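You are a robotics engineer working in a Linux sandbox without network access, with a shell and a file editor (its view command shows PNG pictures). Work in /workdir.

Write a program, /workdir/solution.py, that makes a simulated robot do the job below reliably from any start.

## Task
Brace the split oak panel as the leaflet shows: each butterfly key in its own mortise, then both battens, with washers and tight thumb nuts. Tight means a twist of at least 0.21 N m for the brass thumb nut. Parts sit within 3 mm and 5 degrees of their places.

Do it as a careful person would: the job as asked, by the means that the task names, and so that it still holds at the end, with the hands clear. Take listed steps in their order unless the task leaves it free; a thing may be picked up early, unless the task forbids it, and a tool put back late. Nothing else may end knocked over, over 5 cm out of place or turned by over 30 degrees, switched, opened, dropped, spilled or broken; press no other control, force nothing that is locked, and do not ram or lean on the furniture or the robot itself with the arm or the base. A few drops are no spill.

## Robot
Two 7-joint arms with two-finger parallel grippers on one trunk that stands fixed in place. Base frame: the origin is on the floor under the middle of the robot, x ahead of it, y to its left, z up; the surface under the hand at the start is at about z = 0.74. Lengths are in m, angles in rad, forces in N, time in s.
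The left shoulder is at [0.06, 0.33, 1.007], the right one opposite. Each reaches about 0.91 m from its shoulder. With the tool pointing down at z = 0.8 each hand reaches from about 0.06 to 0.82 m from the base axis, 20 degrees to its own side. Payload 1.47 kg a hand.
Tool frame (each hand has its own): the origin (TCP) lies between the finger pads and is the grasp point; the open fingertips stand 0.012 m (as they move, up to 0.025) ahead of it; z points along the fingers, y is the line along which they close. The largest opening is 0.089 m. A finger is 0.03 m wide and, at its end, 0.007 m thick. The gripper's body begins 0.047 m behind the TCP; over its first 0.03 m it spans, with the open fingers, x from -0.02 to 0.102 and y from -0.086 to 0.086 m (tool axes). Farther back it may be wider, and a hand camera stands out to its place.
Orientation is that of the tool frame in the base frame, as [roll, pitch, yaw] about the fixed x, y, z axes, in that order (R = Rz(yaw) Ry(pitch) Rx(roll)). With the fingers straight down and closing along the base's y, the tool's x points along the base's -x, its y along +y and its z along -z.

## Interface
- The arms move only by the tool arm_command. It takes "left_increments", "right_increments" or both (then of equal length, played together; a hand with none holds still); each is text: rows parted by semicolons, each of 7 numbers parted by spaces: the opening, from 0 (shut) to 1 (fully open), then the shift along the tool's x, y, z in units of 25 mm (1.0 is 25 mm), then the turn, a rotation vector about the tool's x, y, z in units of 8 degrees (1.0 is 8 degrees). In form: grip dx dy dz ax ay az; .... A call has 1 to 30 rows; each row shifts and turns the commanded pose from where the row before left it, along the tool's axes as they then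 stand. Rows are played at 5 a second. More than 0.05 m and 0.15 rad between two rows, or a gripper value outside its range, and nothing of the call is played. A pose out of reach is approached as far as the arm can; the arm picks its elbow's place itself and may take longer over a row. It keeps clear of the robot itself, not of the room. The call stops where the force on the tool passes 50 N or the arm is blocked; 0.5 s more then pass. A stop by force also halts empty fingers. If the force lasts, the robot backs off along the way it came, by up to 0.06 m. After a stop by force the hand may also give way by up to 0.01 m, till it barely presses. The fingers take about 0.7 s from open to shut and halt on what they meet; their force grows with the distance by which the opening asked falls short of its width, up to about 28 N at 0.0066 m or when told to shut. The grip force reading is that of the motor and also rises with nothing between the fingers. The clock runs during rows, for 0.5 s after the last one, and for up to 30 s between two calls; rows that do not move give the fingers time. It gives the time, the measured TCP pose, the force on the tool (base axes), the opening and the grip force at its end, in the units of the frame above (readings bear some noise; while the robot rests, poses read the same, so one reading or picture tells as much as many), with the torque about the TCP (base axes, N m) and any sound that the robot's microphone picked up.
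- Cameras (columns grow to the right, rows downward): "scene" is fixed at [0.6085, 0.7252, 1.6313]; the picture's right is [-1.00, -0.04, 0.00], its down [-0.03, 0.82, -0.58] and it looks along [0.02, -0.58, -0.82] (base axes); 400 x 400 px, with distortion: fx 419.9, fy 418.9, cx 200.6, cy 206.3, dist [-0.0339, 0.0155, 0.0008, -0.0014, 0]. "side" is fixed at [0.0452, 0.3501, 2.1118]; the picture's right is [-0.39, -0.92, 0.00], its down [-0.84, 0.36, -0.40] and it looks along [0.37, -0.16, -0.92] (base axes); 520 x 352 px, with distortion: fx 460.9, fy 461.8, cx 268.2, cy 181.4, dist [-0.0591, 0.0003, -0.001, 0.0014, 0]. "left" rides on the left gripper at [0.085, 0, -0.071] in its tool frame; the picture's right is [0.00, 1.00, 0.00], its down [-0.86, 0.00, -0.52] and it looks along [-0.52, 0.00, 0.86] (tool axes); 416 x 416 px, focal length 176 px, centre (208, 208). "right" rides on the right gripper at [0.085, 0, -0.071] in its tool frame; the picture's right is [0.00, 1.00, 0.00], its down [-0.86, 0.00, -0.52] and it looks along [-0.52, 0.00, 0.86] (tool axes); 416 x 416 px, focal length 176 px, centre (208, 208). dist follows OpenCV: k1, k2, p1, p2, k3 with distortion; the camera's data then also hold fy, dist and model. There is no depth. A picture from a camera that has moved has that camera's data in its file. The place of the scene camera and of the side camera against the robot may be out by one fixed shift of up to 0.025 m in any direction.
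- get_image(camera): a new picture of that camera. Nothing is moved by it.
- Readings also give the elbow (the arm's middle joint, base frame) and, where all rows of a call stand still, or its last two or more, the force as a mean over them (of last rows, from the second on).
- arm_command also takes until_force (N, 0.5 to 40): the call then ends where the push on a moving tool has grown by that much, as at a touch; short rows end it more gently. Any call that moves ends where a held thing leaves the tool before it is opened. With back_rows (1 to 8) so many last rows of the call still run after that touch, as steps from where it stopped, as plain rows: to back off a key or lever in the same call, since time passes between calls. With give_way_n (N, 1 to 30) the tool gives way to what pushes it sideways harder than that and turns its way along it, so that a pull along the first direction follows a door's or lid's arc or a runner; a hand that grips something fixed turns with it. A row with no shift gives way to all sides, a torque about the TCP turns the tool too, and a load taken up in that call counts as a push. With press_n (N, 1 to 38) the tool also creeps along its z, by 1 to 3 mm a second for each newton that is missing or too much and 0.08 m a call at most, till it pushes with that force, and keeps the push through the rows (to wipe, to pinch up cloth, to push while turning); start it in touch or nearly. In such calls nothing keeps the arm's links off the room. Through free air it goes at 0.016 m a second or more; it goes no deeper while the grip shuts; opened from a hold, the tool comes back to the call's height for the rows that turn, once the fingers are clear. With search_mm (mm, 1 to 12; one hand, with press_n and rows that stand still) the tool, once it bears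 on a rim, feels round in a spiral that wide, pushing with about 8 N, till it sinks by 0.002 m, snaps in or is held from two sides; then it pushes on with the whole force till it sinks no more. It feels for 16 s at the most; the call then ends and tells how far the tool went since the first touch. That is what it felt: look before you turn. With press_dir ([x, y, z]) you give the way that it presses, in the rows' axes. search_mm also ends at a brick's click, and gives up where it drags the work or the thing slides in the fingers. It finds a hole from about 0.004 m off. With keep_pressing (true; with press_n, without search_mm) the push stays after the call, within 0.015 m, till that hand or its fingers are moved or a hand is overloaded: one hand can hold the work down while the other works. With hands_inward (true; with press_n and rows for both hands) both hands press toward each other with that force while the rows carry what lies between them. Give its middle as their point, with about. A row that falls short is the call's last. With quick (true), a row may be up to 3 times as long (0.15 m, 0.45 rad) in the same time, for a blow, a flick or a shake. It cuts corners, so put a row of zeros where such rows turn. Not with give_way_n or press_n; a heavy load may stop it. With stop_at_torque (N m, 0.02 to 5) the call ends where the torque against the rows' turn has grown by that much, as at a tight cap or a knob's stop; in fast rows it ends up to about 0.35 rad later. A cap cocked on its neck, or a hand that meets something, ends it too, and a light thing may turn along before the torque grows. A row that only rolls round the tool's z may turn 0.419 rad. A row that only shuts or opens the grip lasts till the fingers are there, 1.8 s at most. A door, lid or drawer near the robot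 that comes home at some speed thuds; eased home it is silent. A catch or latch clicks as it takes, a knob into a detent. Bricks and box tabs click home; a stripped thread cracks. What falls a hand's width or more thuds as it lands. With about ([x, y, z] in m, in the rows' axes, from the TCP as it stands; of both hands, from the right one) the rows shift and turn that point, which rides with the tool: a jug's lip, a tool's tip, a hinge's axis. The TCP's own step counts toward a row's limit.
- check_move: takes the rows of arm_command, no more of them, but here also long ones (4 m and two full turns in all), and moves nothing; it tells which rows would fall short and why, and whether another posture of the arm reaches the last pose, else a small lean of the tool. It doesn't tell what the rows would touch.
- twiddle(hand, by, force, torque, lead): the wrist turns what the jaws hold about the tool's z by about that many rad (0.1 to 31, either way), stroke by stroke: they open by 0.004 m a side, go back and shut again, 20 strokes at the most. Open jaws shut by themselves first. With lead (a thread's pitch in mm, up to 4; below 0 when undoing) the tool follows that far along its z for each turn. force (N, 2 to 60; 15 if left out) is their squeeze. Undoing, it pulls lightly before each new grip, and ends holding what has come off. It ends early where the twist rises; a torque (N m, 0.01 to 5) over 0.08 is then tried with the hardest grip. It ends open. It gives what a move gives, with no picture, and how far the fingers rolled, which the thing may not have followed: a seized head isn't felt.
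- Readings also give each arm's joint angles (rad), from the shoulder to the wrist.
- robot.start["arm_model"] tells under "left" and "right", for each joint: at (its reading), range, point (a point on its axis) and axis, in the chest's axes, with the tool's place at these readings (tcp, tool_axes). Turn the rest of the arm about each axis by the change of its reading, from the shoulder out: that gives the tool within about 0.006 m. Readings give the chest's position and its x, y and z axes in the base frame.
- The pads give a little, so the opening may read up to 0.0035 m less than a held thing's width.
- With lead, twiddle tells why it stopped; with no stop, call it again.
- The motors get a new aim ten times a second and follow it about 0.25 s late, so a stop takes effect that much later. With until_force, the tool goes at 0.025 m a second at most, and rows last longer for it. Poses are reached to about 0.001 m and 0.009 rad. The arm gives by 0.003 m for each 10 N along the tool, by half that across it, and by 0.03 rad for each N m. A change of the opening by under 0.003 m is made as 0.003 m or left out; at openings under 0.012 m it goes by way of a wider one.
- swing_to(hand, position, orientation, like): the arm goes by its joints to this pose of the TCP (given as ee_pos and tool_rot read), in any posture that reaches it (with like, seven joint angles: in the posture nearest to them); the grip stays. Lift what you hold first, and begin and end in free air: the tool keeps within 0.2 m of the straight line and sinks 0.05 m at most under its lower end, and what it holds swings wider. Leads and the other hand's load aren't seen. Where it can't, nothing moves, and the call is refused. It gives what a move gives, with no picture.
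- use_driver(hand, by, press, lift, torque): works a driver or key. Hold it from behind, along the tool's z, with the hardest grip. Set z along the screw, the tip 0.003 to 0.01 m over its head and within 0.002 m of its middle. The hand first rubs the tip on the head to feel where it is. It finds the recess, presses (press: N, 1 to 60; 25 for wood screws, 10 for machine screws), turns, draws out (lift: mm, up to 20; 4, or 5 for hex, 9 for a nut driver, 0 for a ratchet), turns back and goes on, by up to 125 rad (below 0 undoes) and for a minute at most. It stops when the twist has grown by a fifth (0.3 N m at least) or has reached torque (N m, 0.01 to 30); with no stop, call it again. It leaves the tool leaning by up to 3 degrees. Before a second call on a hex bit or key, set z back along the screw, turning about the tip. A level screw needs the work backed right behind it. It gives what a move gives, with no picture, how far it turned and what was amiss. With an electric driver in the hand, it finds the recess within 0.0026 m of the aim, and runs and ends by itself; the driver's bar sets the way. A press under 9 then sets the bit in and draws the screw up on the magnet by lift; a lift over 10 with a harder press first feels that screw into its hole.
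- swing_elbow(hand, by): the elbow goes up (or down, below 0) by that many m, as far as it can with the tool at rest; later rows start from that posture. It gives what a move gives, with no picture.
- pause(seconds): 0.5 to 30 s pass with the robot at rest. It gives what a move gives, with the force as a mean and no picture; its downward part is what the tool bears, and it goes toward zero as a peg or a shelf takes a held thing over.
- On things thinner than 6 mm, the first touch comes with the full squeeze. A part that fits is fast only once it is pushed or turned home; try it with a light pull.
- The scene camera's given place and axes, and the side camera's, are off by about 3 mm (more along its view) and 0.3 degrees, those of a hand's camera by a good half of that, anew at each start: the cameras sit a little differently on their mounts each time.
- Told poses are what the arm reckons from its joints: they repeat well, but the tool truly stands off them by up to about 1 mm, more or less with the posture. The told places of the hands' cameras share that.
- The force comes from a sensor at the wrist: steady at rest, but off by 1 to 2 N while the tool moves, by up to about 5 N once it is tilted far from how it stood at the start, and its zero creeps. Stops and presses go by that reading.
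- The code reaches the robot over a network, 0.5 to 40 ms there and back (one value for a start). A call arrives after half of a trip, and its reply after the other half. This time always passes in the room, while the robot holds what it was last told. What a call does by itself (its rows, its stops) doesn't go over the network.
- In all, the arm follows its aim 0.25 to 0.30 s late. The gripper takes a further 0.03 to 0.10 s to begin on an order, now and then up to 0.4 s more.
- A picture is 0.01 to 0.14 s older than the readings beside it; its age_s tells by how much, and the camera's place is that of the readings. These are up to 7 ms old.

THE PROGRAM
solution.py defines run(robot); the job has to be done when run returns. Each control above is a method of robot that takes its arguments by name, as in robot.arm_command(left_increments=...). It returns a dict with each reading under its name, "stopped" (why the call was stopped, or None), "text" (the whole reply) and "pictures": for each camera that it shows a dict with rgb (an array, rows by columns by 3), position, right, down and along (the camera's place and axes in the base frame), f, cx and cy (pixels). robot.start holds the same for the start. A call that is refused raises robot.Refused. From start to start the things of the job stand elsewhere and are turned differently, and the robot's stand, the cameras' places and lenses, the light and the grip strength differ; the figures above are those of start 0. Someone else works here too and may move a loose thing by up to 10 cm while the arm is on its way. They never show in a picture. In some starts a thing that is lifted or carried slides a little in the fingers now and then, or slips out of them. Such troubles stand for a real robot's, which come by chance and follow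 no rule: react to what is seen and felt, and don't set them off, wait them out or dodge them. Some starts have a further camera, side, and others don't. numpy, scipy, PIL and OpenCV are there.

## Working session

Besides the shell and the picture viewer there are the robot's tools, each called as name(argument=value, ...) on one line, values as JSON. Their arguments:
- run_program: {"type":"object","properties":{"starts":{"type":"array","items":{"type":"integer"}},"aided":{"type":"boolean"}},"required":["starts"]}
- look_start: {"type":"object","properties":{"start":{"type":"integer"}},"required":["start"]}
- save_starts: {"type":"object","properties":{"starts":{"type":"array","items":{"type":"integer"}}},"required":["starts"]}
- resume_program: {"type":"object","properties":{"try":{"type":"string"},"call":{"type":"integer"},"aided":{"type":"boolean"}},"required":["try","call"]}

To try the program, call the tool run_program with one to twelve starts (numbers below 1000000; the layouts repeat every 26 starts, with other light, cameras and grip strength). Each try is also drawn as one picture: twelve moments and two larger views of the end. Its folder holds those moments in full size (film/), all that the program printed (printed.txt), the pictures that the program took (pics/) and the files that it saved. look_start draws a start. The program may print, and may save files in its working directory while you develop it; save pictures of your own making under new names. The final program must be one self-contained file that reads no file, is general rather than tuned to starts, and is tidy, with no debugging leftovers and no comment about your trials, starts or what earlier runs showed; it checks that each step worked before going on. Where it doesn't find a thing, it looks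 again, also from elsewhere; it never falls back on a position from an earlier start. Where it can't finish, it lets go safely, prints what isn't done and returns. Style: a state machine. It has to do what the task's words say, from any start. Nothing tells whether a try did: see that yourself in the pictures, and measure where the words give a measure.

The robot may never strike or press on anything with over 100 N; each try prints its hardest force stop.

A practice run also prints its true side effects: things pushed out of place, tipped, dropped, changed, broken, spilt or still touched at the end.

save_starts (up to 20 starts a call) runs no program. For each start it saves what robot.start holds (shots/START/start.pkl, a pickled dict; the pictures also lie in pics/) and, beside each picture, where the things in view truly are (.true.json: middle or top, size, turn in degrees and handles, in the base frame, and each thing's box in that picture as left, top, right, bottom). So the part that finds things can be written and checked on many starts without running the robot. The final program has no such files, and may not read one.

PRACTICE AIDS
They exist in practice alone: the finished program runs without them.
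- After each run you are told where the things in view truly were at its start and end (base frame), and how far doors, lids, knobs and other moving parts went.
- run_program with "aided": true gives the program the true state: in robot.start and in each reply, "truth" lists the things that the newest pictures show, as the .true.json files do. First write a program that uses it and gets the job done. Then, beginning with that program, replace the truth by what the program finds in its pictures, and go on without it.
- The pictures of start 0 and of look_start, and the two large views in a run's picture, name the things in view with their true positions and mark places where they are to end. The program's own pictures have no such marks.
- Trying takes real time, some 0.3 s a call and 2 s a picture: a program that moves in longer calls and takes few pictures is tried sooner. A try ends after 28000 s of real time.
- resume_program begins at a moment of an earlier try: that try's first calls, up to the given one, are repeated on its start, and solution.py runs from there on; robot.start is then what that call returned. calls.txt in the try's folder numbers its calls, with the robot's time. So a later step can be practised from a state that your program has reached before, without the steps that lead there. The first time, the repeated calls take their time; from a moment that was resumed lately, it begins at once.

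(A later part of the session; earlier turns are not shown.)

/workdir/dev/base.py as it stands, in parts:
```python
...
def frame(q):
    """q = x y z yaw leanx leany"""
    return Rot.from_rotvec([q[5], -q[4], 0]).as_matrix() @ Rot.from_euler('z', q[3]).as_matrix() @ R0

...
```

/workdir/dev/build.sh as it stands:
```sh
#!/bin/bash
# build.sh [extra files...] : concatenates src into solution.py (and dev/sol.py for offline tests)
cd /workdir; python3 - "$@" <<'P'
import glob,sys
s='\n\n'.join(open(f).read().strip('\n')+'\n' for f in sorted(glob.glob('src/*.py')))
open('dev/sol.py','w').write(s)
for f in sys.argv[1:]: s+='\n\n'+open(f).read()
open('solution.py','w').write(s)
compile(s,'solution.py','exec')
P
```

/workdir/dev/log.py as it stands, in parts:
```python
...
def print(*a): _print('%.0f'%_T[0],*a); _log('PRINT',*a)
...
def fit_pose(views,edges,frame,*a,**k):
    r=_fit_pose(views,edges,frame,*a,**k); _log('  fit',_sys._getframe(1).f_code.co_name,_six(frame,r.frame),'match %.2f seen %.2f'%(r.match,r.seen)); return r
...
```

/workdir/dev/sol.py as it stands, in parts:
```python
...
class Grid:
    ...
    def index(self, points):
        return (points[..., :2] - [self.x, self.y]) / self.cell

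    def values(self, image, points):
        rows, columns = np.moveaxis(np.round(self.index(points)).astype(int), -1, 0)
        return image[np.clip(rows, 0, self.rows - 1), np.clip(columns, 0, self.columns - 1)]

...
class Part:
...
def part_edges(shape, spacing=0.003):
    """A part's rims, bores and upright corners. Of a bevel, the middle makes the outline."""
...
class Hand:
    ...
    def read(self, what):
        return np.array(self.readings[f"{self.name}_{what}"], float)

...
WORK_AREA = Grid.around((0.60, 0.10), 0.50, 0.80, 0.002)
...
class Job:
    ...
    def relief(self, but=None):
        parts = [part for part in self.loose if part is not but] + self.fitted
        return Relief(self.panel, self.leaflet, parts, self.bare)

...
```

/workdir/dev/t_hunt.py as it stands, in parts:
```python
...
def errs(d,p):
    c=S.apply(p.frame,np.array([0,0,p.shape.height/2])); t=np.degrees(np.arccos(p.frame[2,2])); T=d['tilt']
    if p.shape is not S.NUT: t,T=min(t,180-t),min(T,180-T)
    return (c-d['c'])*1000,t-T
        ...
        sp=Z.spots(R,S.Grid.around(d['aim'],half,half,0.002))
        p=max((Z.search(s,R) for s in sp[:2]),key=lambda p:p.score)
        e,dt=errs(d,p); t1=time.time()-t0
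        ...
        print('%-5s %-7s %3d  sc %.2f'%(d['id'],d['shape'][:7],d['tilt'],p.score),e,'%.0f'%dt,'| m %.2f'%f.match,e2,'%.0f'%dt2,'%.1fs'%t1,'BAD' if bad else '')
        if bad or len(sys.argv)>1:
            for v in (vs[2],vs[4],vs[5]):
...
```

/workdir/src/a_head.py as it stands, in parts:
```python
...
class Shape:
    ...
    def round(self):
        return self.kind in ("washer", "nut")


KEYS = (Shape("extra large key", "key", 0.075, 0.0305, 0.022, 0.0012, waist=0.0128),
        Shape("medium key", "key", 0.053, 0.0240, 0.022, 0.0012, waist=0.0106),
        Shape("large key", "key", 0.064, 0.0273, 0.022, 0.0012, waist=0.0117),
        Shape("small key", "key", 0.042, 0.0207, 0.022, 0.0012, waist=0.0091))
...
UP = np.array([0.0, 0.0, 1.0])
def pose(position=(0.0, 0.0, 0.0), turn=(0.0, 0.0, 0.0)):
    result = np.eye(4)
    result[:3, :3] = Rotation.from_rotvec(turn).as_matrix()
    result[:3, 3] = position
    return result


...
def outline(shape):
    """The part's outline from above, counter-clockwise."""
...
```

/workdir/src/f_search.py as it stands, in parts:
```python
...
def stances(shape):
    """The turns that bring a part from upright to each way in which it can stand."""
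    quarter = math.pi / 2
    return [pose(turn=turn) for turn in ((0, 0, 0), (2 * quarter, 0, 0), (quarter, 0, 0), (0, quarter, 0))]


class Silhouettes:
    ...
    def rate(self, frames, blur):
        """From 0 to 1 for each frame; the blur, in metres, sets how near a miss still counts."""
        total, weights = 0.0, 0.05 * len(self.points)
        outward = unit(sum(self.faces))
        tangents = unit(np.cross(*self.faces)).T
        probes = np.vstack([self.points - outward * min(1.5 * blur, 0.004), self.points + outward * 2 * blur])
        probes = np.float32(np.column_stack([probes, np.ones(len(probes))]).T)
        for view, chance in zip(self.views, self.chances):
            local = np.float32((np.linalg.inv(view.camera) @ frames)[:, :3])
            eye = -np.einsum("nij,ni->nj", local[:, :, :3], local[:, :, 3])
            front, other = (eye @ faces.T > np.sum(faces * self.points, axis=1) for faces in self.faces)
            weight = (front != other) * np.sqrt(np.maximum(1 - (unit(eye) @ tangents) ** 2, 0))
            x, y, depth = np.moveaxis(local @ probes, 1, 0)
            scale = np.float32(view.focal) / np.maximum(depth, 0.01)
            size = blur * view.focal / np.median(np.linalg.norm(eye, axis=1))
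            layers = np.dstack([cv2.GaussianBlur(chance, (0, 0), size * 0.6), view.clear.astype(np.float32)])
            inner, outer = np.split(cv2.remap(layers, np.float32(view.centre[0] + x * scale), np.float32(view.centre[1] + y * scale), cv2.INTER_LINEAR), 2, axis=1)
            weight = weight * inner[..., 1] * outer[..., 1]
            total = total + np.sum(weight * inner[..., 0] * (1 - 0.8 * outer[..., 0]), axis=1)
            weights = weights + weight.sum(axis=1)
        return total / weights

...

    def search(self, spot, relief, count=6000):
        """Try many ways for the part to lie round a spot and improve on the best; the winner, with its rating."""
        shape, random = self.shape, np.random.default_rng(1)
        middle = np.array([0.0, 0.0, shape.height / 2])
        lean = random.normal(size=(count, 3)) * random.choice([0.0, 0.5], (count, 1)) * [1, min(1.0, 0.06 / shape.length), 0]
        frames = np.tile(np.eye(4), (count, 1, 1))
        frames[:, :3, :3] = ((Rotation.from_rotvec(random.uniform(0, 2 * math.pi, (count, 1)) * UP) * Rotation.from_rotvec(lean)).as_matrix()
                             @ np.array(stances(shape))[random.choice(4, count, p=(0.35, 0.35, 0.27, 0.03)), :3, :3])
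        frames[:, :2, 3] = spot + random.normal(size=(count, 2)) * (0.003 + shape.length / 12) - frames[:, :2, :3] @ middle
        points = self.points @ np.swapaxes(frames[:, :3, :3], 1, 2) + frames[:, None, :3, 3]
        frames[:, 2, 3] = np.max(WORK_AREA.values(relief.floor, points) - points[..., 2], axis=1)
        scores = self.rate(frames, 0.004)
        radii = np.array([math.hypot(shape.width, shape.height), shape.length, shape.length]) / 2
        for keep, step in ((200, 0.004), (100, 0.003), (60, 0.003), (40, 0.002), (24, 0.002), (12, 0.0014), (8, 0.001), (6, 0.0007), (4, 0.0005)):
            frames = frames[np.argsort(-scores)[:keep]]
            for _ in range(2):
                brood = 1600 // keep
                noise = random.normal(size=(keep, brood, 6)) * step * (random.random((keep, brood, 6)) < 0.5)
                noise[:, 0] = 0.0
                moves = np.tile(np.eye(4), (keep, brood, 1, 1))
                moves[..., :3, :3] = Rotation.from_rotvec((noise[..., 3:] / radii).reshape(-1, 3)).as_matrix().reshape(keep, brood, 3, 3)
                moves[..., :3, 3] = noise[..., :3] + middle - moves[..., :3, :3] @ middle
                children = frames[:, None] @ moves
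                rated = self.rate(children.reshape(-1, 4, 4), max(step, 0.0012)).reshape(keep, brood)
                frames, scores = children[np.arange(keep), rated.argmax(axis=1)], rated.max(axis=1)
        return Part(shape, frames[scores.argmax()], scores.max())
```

```bash
cd /workdir && python3 - <<'E'
p='src/f_search.py'; s=open(p).read()
a=s.index('    def search(self')
s=s[:a]+'''    def rest(self, frames, relief):
        """Let parts in these frames down, or up, till they touch what is under them."""
        points = self.points @ np.swapaxes(frames[..., :3, :3], -1, -2) + frames[..., None, :3, 3]
        frames[..., 2, 3] += np.max(WORK_AREA.values(relief.floor, points) - points[..., 2], axis=-1)

    def climb(self, spot, relief, stance=None):
        """Try many ways for the part to lie round a spot, level in a stance or else anyhow, and improve on the best."""
        shape, random = self.shape, np.random.default_rng(1)
        level = stance is not None
        count, tries = (1500, 300) if level else (8000, 1600)
        turns = Rotation.from_rotvec(random.uniform(0, 2 * math.pi, (count, 1)) * UP)
        if not level:
            turns = turns * Rotation.from_euler("YX", random.uniform(-1, 1, (count, 2)) * [min(1.5, 0.1 / shape.length), math.pi])
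        frames = np.tile(stance if level else np.eye(4), (count, 1, 1))
        frames[:, :3, :3] = turns.as_matrix() @ frames[:, :3, :3]
        frames[:, :2, 3] = spot + random.normal(size=(count, 2)) * (0.003 + shape.length / 10) - frames[:, :2, :3] @ shape.middle
        self.rest(frames, relief)
        scores = self.rate(frames, 0.004)
        radii = np.array([math.hypot(shape.width, shape.height), shape.length, shape.length]) / 2
        for keep, step in np.repeat([(150, 0.004), (75, 0.003), (40, 0.003), (20, 0.002), (10, 0.0014), (6, 0.001), (4, 0.0006)], 2, axis=0):
            frames = frames[np.argsort(-scores)[:int(keep)]]
            size = (len(frames), tries // len(frames) + 3)
            noise = random.normal(size=(*size, 6)) * step * (random.random((*size, 6)) < 0.6)
            noise[:, 0] = 0.0
            turns = noise[..., 3:] / radii
            if level:
                turns = noise[..., 5:] / radii[2] * stance[2, :3]
            moves = np.tile(np.eye(4), (*size, 1, 1))
            moves[..., :3, :3] = Rotation.from_rotvec(turns.reshape(-1, 3)).as_matrix().reshape(*size, 3, 3)
            moves[..., :3, 3] = noise[..., :3] + shape.middle - moves[..., :3, :3] @ shape.middle
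            children = frames[:, None] @ moves
            if level or step > 0.0025:
                self.rest(children, relief)
            rated = self.rate(children.reshape(-1, 4, 4), max(step, 0.0012)).reshape(size)
            frames, scores = children[np.arange(len(frames)), rated.argmax(axis=1)], rated.max(axis=1)
        return Part(shape, frames[scores.argmax()], scores.max())

    def search(self, spot, relief):
        """The part's likeliest pose round a spot. Its inner edges decide between poses of like outline."""
        shape, found = self.shape, []
        guesses = [self.climb(spot, relief, stance) for stance in stances(shape)] + [self.climb(spot, relief)]
        level = [True] * (len(guesses) - 1) + [False] * 2
        guesses.append(Part(shape, guesses[-1].frame @ pose(2 * shape.middle, (math.pi, 0.0, 0.0)), guesses[-1].score))
        for guess, even in zip(guesses, level):
            if guess.score > 0.7 * max(other.score for other in guesses):
                spread = (0.002, 0.002, 0.002, *(0.002 + 0.1 * (np.abs(guess.frame[2, :3]) if even else np.ones(3))))
                fit = fit_pose(self.views, part_edges(shape), guess.frame, spread, (4, 3, 2))
                score = self.rate(fit.frame[None], 0.0012)[0]
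                found.append((fit.match + 0.5 * score + 0.07 * even, Part(shape, fit.frame, score * fit.match), fit.match, score, even))
        self.found = found
        return max(found, key=lambda each: each[0])[1]
'''
s=s.replace('''    return [pose(turn=turn) for turn in ((0, 0, 0), (2 * quarter, 0, 0), (quarter, 0, 0), (0, quarter, 0))]''','''    turns = [(0.0, 0.0, 0.0), (quarter, 0.0, 0.0)]
    turns += {"nut": [(2 * quarter, 0.0, 0.0)], "key": [(0.0, quarter, 0.0)]}.get(shape.kind, [])
    return [pose(turn=turn) for turn in turns]''')
s=s.replace("(1 - 0.8 * outer[..., 0])","(1 - outer[..., 0])")
open(p,'w').write(s)
p='src/a_head.py'; s=open(p).read()
s=s.replace('''        return self.kind in ("washer", "nut")
''','''        return self.kind in ("washer", "nut")

    @property
    def middle(self):
        return np.array([0.0, 0.0, self.height / 2])
''')
open(p,'w').write(s)
p='dev/t_hunt.py'; s=open(p).read()
a=s.index("        p=max((Z.search"); b=s.index("        if bad or")
s=s[:a]+'''        res=[]
        for s in sp[:2]: q=Z.search(s,R); res.append((q.score,len(res),q,Z.found))
        _,_,p,found=max(res); e,dt=errs(d,p); t1=time.time()-t0
        bad=np.linalg.norm(e)>2.5 or abs(dt)>6
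        print('%-5s %-7s %3d  sc %.2f'%(d['id'],d['shape'][:7],d['tilt'],p.score),e,'%.0f'%dt,' '.join('%s%d:m%.2f/s%.2f'%('L' if f[4] else '',np.degrees(np.arccos(np.clip(f[1].frame[2,2],-1,1))),f[2],f[3]) for f in found),'%.1fs'%t1,'BAD' if bad else '')
'''+s[b:]
open(p,'w').write(s)
E
dev/build.sh dev/log.py; cd dev && python3 t_hunt.py
```

```text
10.0  medium    0  sc 0.52 [-0.1 -0.3  0.1] 0 L0:m0.79/s0.66 0:m0.80/s0.67 179:m0.80/s0.65 1.1s 
10.1  extra l  30  sc 0.56 [-0.3  0.2  1. ] -2 28:m0.84/s0.66 151:m0.84/s0.65 1.3s 
10.2  large k   0  sc 0.50 [ 0.4 -0.4  0.2] 0 L0:m0.82/s0.61 3:m0.84/s0.61 176:m0.85/s0.59 1.3s 
10.3  small k  90  sc 0.47 [0.7 0.7 1.9] -10 L0:m0.48/s0.47 L89:m0.66/s0.54 100:m0.66/s0.63 79:m0.74/s0.64 2.1s BAD
10.4  batten    0  sc 0.45 [-0.8 -0.7  1.1] 0 L0:m0.79/s0.57 179:m0.80/s0.58 0:m0.80/s0.57 1.3s 
10.5  batten  148  sc 0.50 [-0.4 -0.7  0.5] 2 34:m0.86/s0.58 145:m0.86/s0.58 1.1s 
11.0  batten  180  sc 0.30 [-30.   -0.8   0. ] 0 L0:m0.64/s0.47 49:m0.54/s0.58 130:m0.53/s0.54 1.3s BAD
11.1  large k 180  sc 0.41 [-0.4  0.2 -0.5] 0 L0:m0.70/s0.58 L90:m0.41/s0.47 0:m0.70/s0.58 179:m0.70/s0.57 1.3s 
11.2  medium    0  sc 0.47 [-0.1  0.3 -0.4] 0 L0:m0.78/s0.60 0:m0.77/s0.60 179:m0.77/s0.59 1.1s 
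11.3  small k 103  sc 0.50 [-0.3 -0.2 -0.7] -1 76:m0.74/s0.67 103:m0.75/s0.67 1.0s 
11.4  extra l  90  sc 0.58 [-0.6  0.4  0.7] -0 L90:m0.79/s0.74 88:m0.75/s0.75 91:m0.75/s0.75 1.4s 
12.0  batten    0  sc 0.53 [ 0.4 -0.8  1.4] 0 L0:m0.61/s0.49 0:m0.83/s0.64 179:m0.83/s0.64 1.2s 
12.1  large k   0  sc 0.42 [-0.   0.6 -0.2] 0 L0:m0.74/s0.56 1:m0.76/s0.55 178:m0.77/s0.54 1.2s 
12.2  medium    0  sc 0.44 [ 0.1  0.4 -0.8] 0 L0:m0.76/s0.58 L90:m0.46/s0.46 1:m0.74/s0.59 178:m0.74/s0.57 1.2s 
12.3  small k 180  sc 0.67 [-0.6  0.4 -0.2] 0 L0:m0.86/s0.79 L90:m0.53/s0.55 0:m0.87/s0.79 178:m0.88/s0.78 1.1s 
12.4  batten  180  sc 0.35 [-29.3  -0.2  -0.1] 0 L0:m0.70/s0.50 50:m0.52/s0.58 129:m0.52/s0.54 1.2s BAD
13.0  washer    0  sc 0.65 [-0.5 -0.9  0.1] 0 L0:m0.84/s0.77 179:m0.84/s0.77 0:m0.84/s0.77 0.8s 
15.0  small k   0  sc 0.43 [-0.1  0.1 -0.5] 0 L0:m0.77/s0.56 0:m0.77/s0.56 179:m0.77/s0.54 1.0s 
15.1  extra l  40  sc 0.58 [-0.6 -0.4  0.5] 1 40:m0.78/s0.74 139:m0.79/s0.73 1.3s 
15.2  batten    0  sc 0.40 [-0.6 -0.9  0. ] 1 L0:m0.60/s0.45 178:m0.71/s0.56 1:m0.71/s0.56 1.2s 
15.3  large k   0  sc 0.43 [-0.3 -0.1 -0.4] 0 L0:m0.74/s0.59 1:m0.77/s0.59 178:m0.77/s0.58 1.2s 
15.4  medium  150  sc 0.47 [-0.  -0.5 -0.8] -1 L0:m0.34/s0.44 L90:m0.42/s0.48 28:m0.83/s0.56 151:m0.83/s0.56 1.3s 
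15.5  batten    0  sc 0.33 [28.9  3.5  0.7] 0 L0:m0.61/s0.54 8:m0.53/s0.64 171:m0.57/s0.64 1.3s BAD
3.0   medium   90  sc 0.47 [-0.7 -0.5 -0.2] -0 L89:m0.75/s0.62 86:m0.70/s0.61 93:m0.70/s0.61 1.1s 
3.1   large k  25  sc 0.47 [ 0.1 -0.1 -0.3] -2 L0:m0.38/s0.50 23:m0.79/s0.59 156:m0.79/s0.58 1.1s 
3.2   extra l  11  sc 0.50 [ 0.6 -0.6  2.3] -0 L0:m0.69/s0.58 10:m0.79/s0.63 169:m0.78/s0.62 1.2s 
3.3   batten    0  sc 0.35 [30.2  0.2  2.3] 0 L0:m0.69/s0.51 122:m0.54/s0.49 57:m0.54/s0.49 1.1s BAD
3.4   small k   0  sc 0.54 [-0.4 -0.8  1.9] 0 L0:m0.78/s0.69 0:m0.79/s0.68 179:m0.79/s0.66 0.9s 
3.5   batten   90  sc 0.24 [ 20.8 -11.9  -0.4] -0 L90:m0.53/s0.46 90:m0.52/s0.43 89:m0.50/s0.42 2.2s BAD
4.0   washer    0  sc 0.44 [0.2 1.  1.1] 0 L0:m0.88/s0.49 L89:m0.28/s0.42 178:m0.85/s0.49 1:m0.85/s0.49 1.6s 
4.1   thumb n   0  sc 0.51 [-0.3 -0.9 -0.2] 0 L0:m0.72/s0.72 L179:m0.53/s0.72 176:m0.56/s0.73 4:m0.71/s0.72 1.2s 
4.2   thumb n   0  sc 0.39 [-0.5 -0.6  1.6] 5 5:m0.64/s0.61 173:m0.48/s0.60 1.0s 
4.3   thumb n   0  sc 0.39 [-0.1  0.4  0.9] 3 3:m0.71/s0.55 172:m0.53/s0.54 1.0s 
4.4   washer    0  sc 0.62 [-0.2 -0.  -0.5] 0 L0:m0.80/s0.77 179:m0.80/s0.76 0:m0.80/s0.77 1.6s 
4.5   washer    0  sc 0.55 [-1.   0.1 -0.4] 0 L0:m0.75/s0.73 28:m0.56/s0.78 151:m0.56/s0.78 0.8s 
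5.0   thumb n 180  sc 0.55 [-0.4  0.5  0.4] -0 L0:m0.72/s0.74 L179:m0.76/s0.72 4:m0.73/s0.73 179:m0.74/s0.71 1.2s 
5.1   washer    0  sc 0.55 [0.8 0.3 0.5] 0 L0:m0.74/s0.74 27:m0.54/s0.77 152:m0.53/s0.77 0.9s 
5.2   washer    0  sc 0.61 [-0.9 -0.   0.1] 0 L0:m0.81/s0.75 2:m0.79/s0.76 177:m0.79/s0.75 0.9s 
5.3   thumb n  55  sc 0.42 [ 0.3 -0.2 -0.7] 2 L0:m0.51/s0.56 56:m0.58/s0.73 141:m0.34/s0.57 1.1s 
5.4   thumb n   0  sc 0.45 [-0.7  0.3  1. ] 6 L179:m0.56/s0.65 6:m0.70/s0.65 175:m0.53/s0.65 1.1s BAD
5.5   washer    0  sc 0.53 [ 0. -0.  1.] 0 L0:m0.85/s0.63 176:m0.86/s0.62 3:m0.87/s0.63 0.8s 
5.6   washer    0  sc 0.63 [0.2 0.4 0.3] 0 L0:m0.77/s0.82 0:m0.77/s0.82 179:m0.77/s0.82 0.9s 
5.7   thumb n  32  sc 0.61 [ 0.8 -0.6  0.2] 3 34:m0.77/s0.79 151:m0.47/s0.75 2.1s 
6.0   batten   90  sc 0.33 [-24.2  -0.3   0. ] -0 L89:m0.70/s0.47 83:m0.54/s0.55 96:m0.54/s0.55 1.2s BAD
6.1   batten    0  sc 0.26 [-29.8   1.3   1.4] 0 L0:m0.58/s0.45 50:m0.58/s0.59 129:m0.58/s0.56 1.3s BAD
6.2   small k  90  sc 0.51 [ 0.6 -0.3  0.6] -2 L0:m0.45/s0.50 L90:m0.73/s0.63 92:m0.80/s0.63 88:m0.80/s0.63 2.1s 
6.3   medium   46  sc 0.55 [ 0.7 -1.3  0.9] -0 134:m0.84/s0.65 45:m0.84/s0.65 2.2s 
6.4   extra l   0  sc 0.53 [-0.7  0.   0.2] 0 L0:m0.75/s0.71 1:m0.70/s0.71 178:m0.71/s0.69 1.3s 
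7.0   washer    0  sc 0.49 [-0.  -0.1 -0.6] 0 L0:m0.68/s0.71 3:m0.65/s0.72 176:m0.65/s0.71 1.6s 
8.0   medium   90  sc 0.52 [0.5 0.6 0. ] -0 L90:m0.80/s0.66 88:m0.79/s0.67 90:m0.79/s0.66 1.0s 
8.1   batten    0  sc 0.32 [-29.7  -1.4   1.4] 0 L0:m0.63/s0.51 L89:m0.43/s0.35 51:m0.47/s0.49 128:m0.46/s0.47 1.2s BAD
8.2   large k 158  sc 0.49 [ 0.4  0.2 -0.2] -1 158:m0.75/s0.64 21:m0.76/s0.65 2.0s 
8.3   batten    0  sc 0.37 [-29.    1.1   0.2] 0 L0:m0.78/s0.47 64:m0.48/s0.53 115:m0.47/s0.52 1.1s BAD
8.4   small k 180  sc 0.59 [ 1.7 -1.4 -0.8] 0 L0:m0.83/s0.71 L89:m0.55/s0.64 0:m0.83/s0.70 179:m0.83/s0.70 1.0s 
8.5   extra l  28  sc 0.56 [ 0.2  0.4 -0.5] -0 152:m0.81/s0.68 27:m0.80/s0.69 1.1s 
```

```bash
cd /workdir; ls -la . src dev bak; wc -l src/*.py
```

```text
.:
total 128
drwxr-xr-x 10 agent agent  4096 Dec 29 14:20 .
drwxr-xr-x 22 root  root   4096 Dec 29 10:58 ..
-rw-r--r--  1 agent agent    37 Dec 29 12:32 .gitignore
drwxr-xr-x  4 agent agent  4096 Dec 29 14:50 bak
drwxr-xr-x  2 agent agent  4096 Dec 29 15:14 dev
drwxr-xr-x  2 agent agent  4096 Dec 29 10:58 pics
drwxr-xr-x 62 agent agent  4096 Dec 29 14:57 runs
drwxr-xr-x 28 agent agent  4096 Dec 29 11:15 shots
-rw-r--r--  1 agent agent 81173 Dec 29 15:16 solution.py
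drwxr-xr-x  2 agent agent  4096 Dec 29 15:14 src
drwxr-xr-x  3 agent agent  4096 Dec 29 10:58 start0
drwxr-xr-x  2 agent agent  4096 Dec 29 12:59 v

bak:
total 16
drwxr-xr-x  4 agent agent 4096 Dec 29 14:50 .
drwxr-xr-x 10 agent agent 4096 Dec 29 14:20 ..
drwxr-xr-x  2 agent agent 4096 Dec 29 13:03 src_012
drwxr-xr-x  2 agent agent 4096 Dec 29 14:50 src_015

dev:
total 236
drwxr-xr-x  2 agent agent  4096 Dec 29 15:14 .
drwxr-xr-x 10 agent agent  4096 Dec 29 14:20 ..
-rw-r--r--  1 agent agent 30684 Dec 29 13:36 _resume.py
-rw-r--r--  1 agent agent  3362 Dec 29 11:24 ba.py
-rw-r--r--  1 agent agent  2920 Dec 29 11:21 base.py
-rwxr-xr-x  1 agent agent   394 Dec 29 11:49 build.sh
-rw-r--r--  1 agent agent  1402 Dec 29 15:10 drops.py
-rw-r--r--  1 agent agent  1885 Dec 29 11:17 e1.py
-rw-r--r--  1 agent agent  1267 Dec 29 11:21 e2.py
-rw-r--r--  1 agent agent  2823 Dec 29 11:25 e3.py
-rw-r--r--  1 agent agent   997 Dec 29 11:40 e4.py
-rw-r--r--  1 agent agent   920 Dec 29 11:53 e5.py
-rw-r--r--  1 agent agent  1705 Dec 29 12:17 e6.py
-rw-r--r--  1 agent agent  4943 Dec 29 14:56 log.py
-rwxr-xr-x  1 agent agent  1384 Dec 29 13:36 resume.py
-rw-r--r--  1 agent agent 76228 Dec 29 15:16 sol.py
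-rw-r--r--  1 agent agent  1138 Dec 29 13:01 t_chamfer.py
-rw-r--r--  1 agent agent  2450 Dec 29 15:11 t_col.py
-rw-r--r--  1 agent agent  1222 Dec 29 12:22 t_detect.py
-rw-r--r--  1 agent agent   652 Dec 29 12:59 t_hold.py
-rw-r--r--  1 agent agent   660 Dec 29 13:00 t_hold2.py
-rw-r--r--  1 agent agent  1052 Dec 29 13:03 t_hold3.py
-rw-r--r--  1 agent agent  2552 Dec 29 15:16 t_hunt.py
-rw-r--r--  1 agent agent   436 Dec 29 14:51 t_joints.py
-rw-r--r--  1 agent agent  2341 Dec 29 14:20 t_panel.py
-rw-r--r--  1 agent agent  1630 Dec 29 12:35 t_plan.py
-rw-r--r--  1 agent agent   722 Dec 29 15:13 t_slide.py
-rw-r--r--  1 agent agent   797 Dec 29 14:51 t_stuck.py
-rw-r--r--  1 agent agent   465 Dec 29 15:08 t_x.py
-rw-r--r--  1 agent agent   735 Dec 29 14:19 t_z.py
-rw-r--r--  1 agent agent  3092 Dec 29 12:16 util.py
-rw-r--r--  1 agent agent  3775 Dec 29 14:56 x_drop.py
-rw-r--r--  1 agent agent  1397 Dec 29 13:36 x_nut.py

src:
total 100
drwxr-xr-x  2 agent agent  4096 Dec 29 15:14 .
drwxr-xr-x 10 agent agent  4096 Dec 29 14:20 ..
-rw-r--r--  1 agent agent  6877 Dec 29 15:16 a_head.py
-rw-r--r--  1 agent agent  9852 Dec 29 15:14 b_view.py
-rw-r--r--  1 agent agent  5253 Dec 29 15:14 c_panel.py
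-rw-r--r--  1 agent agent  7344 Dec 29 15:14 d_parts.py
-rw-r--r--  1 agent agent  8127 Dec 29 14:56 e_hands.py
-rw-r--r--  1 agent agent 12422 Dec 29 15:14 f_plan.py
-rw-r--r--  1 agent agent  9237 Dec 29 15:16 f_search.py
-rw-r--r--  1 agent agent 17102 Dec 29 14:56 g_job.py
  192 src/a_head.py
  207 src/b_view.py
  102 src/c_panel.py
  137 src/d_parts.py
  177 src/e_hands.py
  243 src/f_plan.py
  146 src/f_search.py
  373 src/g_job.py
 1577 total
```

```bash
cd /workdir; cat src/a_head.py src/b_view.py
```

```text
"""Brace the split oak panel: butterfly keys, battens, washers, thumb nuts.

Lengths are in metres and angles in radians. A pose is a 4 x 4 matrix. A part's own frame has
its origin in the middle of the part's underside, z up and x along its length.
"""
import copy
import math
from dataclasses import dataclass
from enum import Enum, auto
from functools import cached_property, lru_cache
from itertools import product

import cv2
import numpy as np
from scipy.ndimage import gaussian_filter
from scipy.spatial.transform import Rotation

# --------------------------------------------------------------------------- the kit

TABLE_Z = 0.74
PANEL_SIZE = (0.200, 0.340)         # across and along the split
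PANEL_HEIGHT = 0.030                # its top over the table
CRADLE_MARGIN = 0.013               # the mat and the corner blocks round the panel
MAT_HEIGHT, BLOCK_HEIGHT, BLOCK_LENGTH = 0.004, 0.015, 0.047
STUD_HEIGHT = 0.038
STUD_X, STUD_Y = 0.068, 0.085
MORTISE_DEPTH = 0.009
MORTISE_PLAY = np.array([0.0010, 0.0013, 0.0010])
NUT_LEAD_IN = 0.006                 # a nut slides this far down its stud before the thread takes
THREAD_PITCH_MM = 1.0
TIGHT = 0.21                        # N m
LEAFLET_WIDTH, LEAFLET_DEPTH, LEAFLET_HEIGHT = 0.418, 0.20, 0.27
LEAFLET_LEAN = 0.152                # its ridge stands this far behind its front edge


@dataclass(frozen=True)
class Shape:
    name: str
    kind: str
    length: float
    width: float
    height: float
    bevel: float
    waist: float = 0.0
    bore: float = 0.0
    collar: float = 0.0             # the height of the narrow neck under a nut's head

    @property
    def round(self):
        return self.kind in ("washer", "nut")

    @property
    def middle(self):
        return np.array([0.0, 0.0, self.height / 2])


KEYS = (Shape("extra large key", "key", 0.075, 0.0305, 0.022, 0.0012, waist=0.0128),
        Shape("medium key", "key", 0.053, 0.0240, 0.022, 0.0012, waist=0.0106),
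        Shape("large key", "key", 0.064, 0.0273, 0.022, 0.0012, waist=0.0117),
        Shape("small key", "key", 0.042, 0.0207, 0.022, 0.0012, waist=0.0091))
MORTISE_Y = dict(zip(KEYS, (-0.138, -0.030, 0.028, 0.138)))
BATTEN = Shape("batten", "batten", 0.190, 0.026, 0.018, 0.0008, bore=0.0075)
WASHER = Shape("washer", "washer", 0.024, 0.024, 0.008, 0.0006, bore=0.007)
NUT = Shape("thumb nut", "nut", 0.028, 0.028, 0.016, 0.0010, bore=0.006, collar=0.0045)
COLLAR_WIDTH = 0.0185


# --------------------------------------------------------------------------- geometry

UP = np.array([0.0, 0.0, 1.0])


def pose(position=(0.0, 0.0, 0.0), turn=(0.0, 0.0, 0.0)):
    result = np.eye(4)
    result[:3, :3] = Rotation.from_rotvec(turn).as_matrix()
    result[:3, 3] = position
    return result


def flat(x, y, z, yaw=0.0):
    return pose((x, y, z), (0.0, 0.0, yaw))


def raised(frame, by):
    return flat(0.0, 0.0, by) @ frame


def apply(frame, points):
    return points @ frame[:3, :3].T + frame[:3, 3]


def heading(frame):
    return math.atan2(frame[1, 0], frame[0, 0])


def wrap(angle, period=2 * math.pi):
    return (angle + period / 2) % period - period / 2


def unit(vectors):
    return vectors / (np.linalg.norm(vectors, axis=-1, keepdims=True) + 1e-12)


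def ramp(values, low, high):
    return np.clip((values - low) / (high - low), 0.0, 1.0)


def at_height(points, z):
    return np.column_stack([points, np.full(len(points), z)])


def rectangle(length, width):
    return np.array([[-1, -1], [1, -1], [1, 1], [-1, 1]]) * [length / 2, width / 2]


def bow_tie(length, width, waist):
    return np.array([[-length, -width], [0, -waist], [length, -width],
                     [length, width], [0, waist], [-length, width]]) / 2


def circle(diameter, corners=32):
    angles = np.arange(corners) * 2 * math.pi / corners
    return np.column_stack([np.cos(angles), np.sin(angles)]) * diameter / 2


def outline(shape):
    """The part's outline from above, counter-clockwise."""
    if shape.round:
        return circle(shape.length)
    if shape.kind == "key":
        return bow_tie(shape.length, shape.width, shape.waist)
    return rectangle(shape.length, shape.width)


def bores(shape):
    """The middles of the part's holes."""
    return {"key": [], "batten": [(-STUD_X, 0.0), (STUD_X, 0.0)]}.get(shape.kind, [(0.0, 0.0)])


def mortise(key):
    return bow_tie(*(np.array([key.length, key.width, key.waist]) + MORTISE_PLAY)) + [0.0, MORTISE_Y[key]]


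def along_edges(polygon, z, spacing, margin=0.0):
    """Points on a polygon's sides, and the side's outward normal at each."""
    points, normals = [], []
    for a, b in zip(polygon, np.roll(polygon, -1, axis=0)):
        length = np.linalg.norm(b - a)
        count = max(1, round((length - 2 * margin) / spacing))
        shares = (margin + (np.arange(count) + 0.5) / count * (length - 2 * margin)) / length
        points.append(a + shares[:, None] * (b - a))
        normals.append(np.tile([b[1] - a[1], a[0] - b[0]], (count, 1)) / length)
    return at_height(np.concatenate(points), z), at_height(np.concatenate(normals), 0.0)


def box_corners(x, y, z):
    return np.array([[a, b, c] for a in x for b in y for c in z])


# --------------------------------------------------------------------------- the robot's build

SHOULDER = {"left": np.array([0.06, 0.33, 1.007]), "right": np.array([0.06, -0.33, 1.007])}
SIDE = {"left": 1, "right": -1}
WRIST_BACK, WRIST_OFFSET = 0.247, 0.076     # the wrist's centre behind the TCP and beside its axis
WRIST_NEAREST, WRIST_REACH = 0.21, 0.632    # from the shoulder, short of a folded and of a stretched arm
MAX_OPENING = 0.089
FINGER_HALF_WIDTH = 0.0155


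def fingertip(opening):
    """How far the fingertips stand ahead of the TCP: they swing on 55 mm links."""
    sine = (opening / 2 - 0.0085) / 0.055
    return 0.0254 - 0.055 * (1 - math.sqrt(1 - sine * sine))


def finger_blocks(opening):
    """Convex pieces of both fingers and their links, as corner points in the tool frame."""
    tip, inner = fingertip(opening), opening / 2
    width = (-FINGER_HALF_WIDTH, FINGER_HALF_WIDTH)
    blocks = []
    for side in (-1, 1):
        def section(y0, y1, z):
            return box_corners(width, (side * y0, side * y1), (z,))
        blocks.append(np.vstack([section(inner, inner + 0.007, tip), section(inner, inner + 0.008, tip - 0.017)]))
        blocks.append(np.vstack([section(inner, inner + 0.012, tip - 0.017), section(inner, inner + 0.018, tip - 0.045)]))
        blocks.append(np.vstack([section(inner, inner + 0.018, tip - 0.045), section(inner, inner + 0.044, tip - 0.070)]))
    return blocks


BODY_BLOCKS = [box_corners((-0.028, 0.035), (-0.046, 0.046), (-0.047, -0.085)),     # palm
               box_corners((-0.060, 0.045), (-0.050, 0.050), (-0.085, -0.300)),     # wrist
               box_corners((0.060, 0.115), (-0.022, 0.022), (-0.047, -0.100))]      # camera
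# --------------------------------------------------------------------------- pictures

CAMERA_MOUNT = np.array([[0.0, -0.8558, -0.5173, 0.085],      # a hand camera in its tool frame
                         [1.0, 0.0, 0.0, 0.0],
                         [0.0, -0.5173, 0.8558, -0.071],
                         [0.0, 0.0, 0.0, 1.0]])
GRIPPER_BODY_ROW = 340      # below this row a hand camera sees only its own gripper
TINTS = np.array([[1 / 3, 1, 0.5], [1 / 3, -1, 0.5], [1 / 3, 0, -1]], np.float32)  # light, red, yellow


class View:
    """A picture from a hand camera, with the tool's pose at that moment."""

    def __init__(self, picture, tool, opening, mount=CAMERA_MOUNT):
        self.rgb = np.asarray(picture["rgb"], np.float32)
        self.focal = picture["f"]
        self.centre = np.array([picture["cx"], picture["cy"]]) - 0.5
        self.tool, self.opening, self.mount = tool, opening, mount
        self.tint = np.log(cv2.GaussianBlur(self.rgb, (0, 0), 0.6) + 6.0) @ TINTS
        self.clear = np.zeros(self.rgb.shape[:2], np.uint8)
        self.clear[2:GRIPPER_BODY_ROW, 2:-2] = 1
        for block in finger_blocks(opening):
            self.hide(apply(tool, block))

    @property
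    def camera(self):
        return self.tool @ self.mount

    @cached_property
    def ground(self):
        """The prevailing tint round each pixel. Hidden pixels go alternately high and low, so they cancel."""
        scale, offset = np.float32([40, 250, 120]), np.float32([0, 100, 90])
        code = np.clip(self.tint * scale + offset, 1, 254).astype(np.uint8)
        rows, columns = np.nonzero(self.clear == 0)
        code[rows, columns] = ((rows + columns) % 2 * 255)[:, None]
        return (cv2.medianBlur(code, 81) + np.float32(0.5) - offset) / scale

    def project(self, points, camera=None):
        camera = self.camera if camera is None else camera
        local = (points - camera[:3, 3]) @ camera[:3, :3]
        return self.centre + self.focal * local[..., :2] / np.maximum(local[..., 2:], 1e-3)

    def hide(self, points):
        """Rule out the pixels covered by a convex thing with these corners."""
        pixels = np.clip(self.project(points), -3000, 3000)
        cv2.fillConvexPoly(self.clear, cv2.convexHull(np.round(pixels).astype(np.int32)), 0)

    def without(self, bodies):
        """The same view with these convex things ruled out."""
        other = copy.copy(self)
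        other.clear = self.clear.copy()
        other.__dict__.pop("ground", None)
        for corners in bodies:
            other.hide(corners)
        return other

    def sample(self, image, pixels, method=cv2.INTER_LINEAR):
        pixels = np.clip(pixels, -9, 9999).astype(np.float32)
        return cv2.remap(image, pixels.reshape(len(pixels), -1, 2), None, method).reshape(
            pixels.shape[:-1] + image.shape[2:])

    def sees(self, points):
        return self.sample(self.clear, self.project(points), cv2.INTER_NEAREST) > 0

    def from_above(self, image, grid, z):
        """An image laid on the level plane z, cell by cell, and which of the cells are in view."""
        pixels = self.project(grid.points(z))
        return self.sample(image, pixels), self.sample(self.clear, pixels, cv2.INTER_NEAREST) > 0


@dataclass(frozen=True)
class Grid:
    """Square cells over the table: rows go along x, columns along y."""
    x: float
    y: float
    rows: int
    columns: int
    cell: float

    @classmethod
    def around(cls, centre, half_x, half_y, cell):
        return cls(centre[0] - half_x, centre[1] - half_y,
                   round(2 * half_x / cell) + 1, round(2 * half_y / cell) + 1, cell)

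    def points(self, z):
        x, y = np.meshgrid(self.x + self.cell * np.arange(self.rows),
                           self.y + self.cell * np.arange(self.columns), indexing="ij")
        return np.stack([x, y, np.full_like(x, z)], axis=-1)

    def place(self, row, column):
        return np.array([self.x + row * self.cell, self.y + column * self.cell])

    def index(self, points):
        return (points[..., :2] - [self.x, self.y]) / self.cell

    def values(self, image, points):
        rows, columns = np.moveaxis(np.round(self.index(points)).astype(int), -1, 0)
        return image[np.clip(rows, 0, self.rows - 1), np.clip(columns, 0, self.columns - 1)]

    def paint(self, polygons, value=1.0, image=None):
        image = np.zeros((self.rows, self.columns), np.float32) if image is None else image
        for polygon in polygons:
            corners = np.round(self.index(polygon)[:, ::-1] * 16).astype(np.int32)
            cv2.fillPoly(image, [corners], float(value), shift=4)
        return image


def turned(polygon, yaw):
    return polygon @ flat(0, 0, 0, yaw)[:2, :2].T


# --------------------------------------------------------------------------- fitting edges

@dataclass
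class Edges:
    """Short pieces of a thing's edges in its own frame, each with the normals of the two faces that meet in it."""
    points: np.ndarray
    normals: np.ndarray
    others: np.ndarray
    spacing: float
    creases: np.ndarray = None      # of a solid: whether a piece shows between two faces in view, or as an outline
                                    # without these, every piece shows, and its normal points from light to dark


def find_edges(view, edges, frame, reach):
    """Look across each edge piece, `reach` pixels each way, for the sharpest change of colour.

    Returns the pixels found, the edge normals in the picture and how sharp each change is.
    """
    points = apply(frame, edges.points)
    normals, others = edges.normals @ frame[:3, :3].T, edges.others @ frame[:3, :3].T
    tangents = unit(np.cross(others, normals))
    middle = view.project(points)
    along = view.project(points + tangents * edges.spacing / 2) - middle
    across = unit(along[:, ::-1] * [1, -1])
    across *= np.sign(np.sum(across * (view.project(points + normals * 1e-3) - middle), axis=1))[:, None]
    step, lag = 0.25, 4
    offsets = np.arange(-reach - step * (lag + 1), reach + step * (lag + 1.5), step)
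    pixels = (middle[:, None, None] + offsets[:, None, None] * across[:, None, None]
              + np.linspace(-0.8, 0.8, 5)[:, None] * along[:, None, None])
    profile = np.sqrt(np.maximum(view.sample(view.rgb, pixels, cv2.INTER_CUBIC).mean(axis=2), 1.0))
    change = profile[:, :-2 * lag] - profile[:, 2 * lag:]
    if edges.creases is None:
        sharpness = change @ [0.8, 0.6, -0.2]
    else:
        grey = change.mean(axis=2, keepdims=True)
        sharpness = np.sqrt(3 * grey[..., 0] ** 2 + 6 * np.sum((change - grey) ** 2, axis=2))
    offsets = offsets[lag:-lag]
    best = np.argmax(sharpness[:, 1:-1] * (1 - 0.3 * (offsets[1:-1] / reach) ** 2), axis=1) + 1
    before, peak, after = (sharpness[np.arange(len(best)), best + k] for k in (-1, 0, 1))
    bend = np.minimum(before - 2 * peak + after, -1e-6)
    found = offsets[best] + step * np.clip((before - after) / (2 * bend), -1, 1)
    usable = view.sample(view.clear, middle[:, None] + np.array([-2.0, 0.0, 2.0])[:, None] * across[:, None],
                         cv2.INTER_NEAREST).all(axis=1)
    if edges.creases is not None:
        sight = unit(view.camera[:3, 3] - points)
        usable &= sum(np.sum(sight * faces, axis=1) > 0.12 for faces in (normals, others)) == 1 + edges.creases
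        usable &= np.abs(np.sum(sight * tangents, axis=1)) < 0.9
    return middle + found[:, None] * across, across, np.where(usable, np.maximum(peak, 1e-3), 0.0)


def solve(residuals, values, spread, rounds=4):
    """Robust Gauss-Newton. `residuals` gives pixel errors and their weights; `spread` holds values near 0."""
    for _ in range(rounds):
        errors, weights = residuals(values)
        slopes = np.column_stack([(residuals(values + 1e-5 * axis)[0] - errors) / 1e-5
                                  for axis in np.eye(len(values))])
        scale = max(0.4, 1.5 * np.median(np.abs(errors[weights > 0]))) if np.any(weights > 0) else 1.0
        weights = weights / (1 + (errors / scale) ** 2) ** 2 / scale ** 2
        values = values - np.linalg.solve(slopes.T @ (slopes * weights[:, None]) + np.diag(spread ** -2.0),
                                          slopes.T @ (weights * errors) + values / spread ** 2)
    return values


def edge_weights(sharpness, faint):
    return np.where(sharpness > faint, np.minimum(sharpness / (4 * faint), 1.0), 0.0)


@dataclass
class Fit:
    frame: np.ndarray
    match: float        # the share of the edges in view that lie where the fit puts them
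    seen: float         # the share of the edges that is in view


def fit_pose(views, edges, frame, spread, reaches, faint=0.25, in_hand=False):
    """Move `frame`, within `spread` (shifts and turns in its own axes), till its edges meet the pictures'.

    The frame of a thing `in_hand` is given in the tool's frame.
    """
    def frames(v):
        return [(view.tool if in_hand else np.eye(4)) @ frame @ pose(v[:3], v[3:]) for view in views]

    def residuals(v):
        return np.concatenate([np.sum((view.project(apply(there, edges.points)) - pixels) * across, axis=1)
                               for view, there, (pixels, across, _) in zip(views, frames(v), found)]), weights

    values = np.zeros(6)
    for turn, reach in enumerate((*reaches, 3.0)):
        found = [find_edges(view, edges, there, reach) for view, there in zip(views, frames(values))]
        sharpness = np.concatenate([each[2] for each in found])
        weights = edge_weights(sharpness, faint)
        if turn < len(reaches):
            values = solve(residuals, values, np.array(spread, float))
    good = (np.abs(residuals(values)[0]) < 1.0) & (sharpness > faint)
    return Fit(frame @ pose(values[:3], values[3:]), good.sum() / max(np.sum(sharpness > 0), 1),
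               float(np.mean(sharpness > 0)))
```

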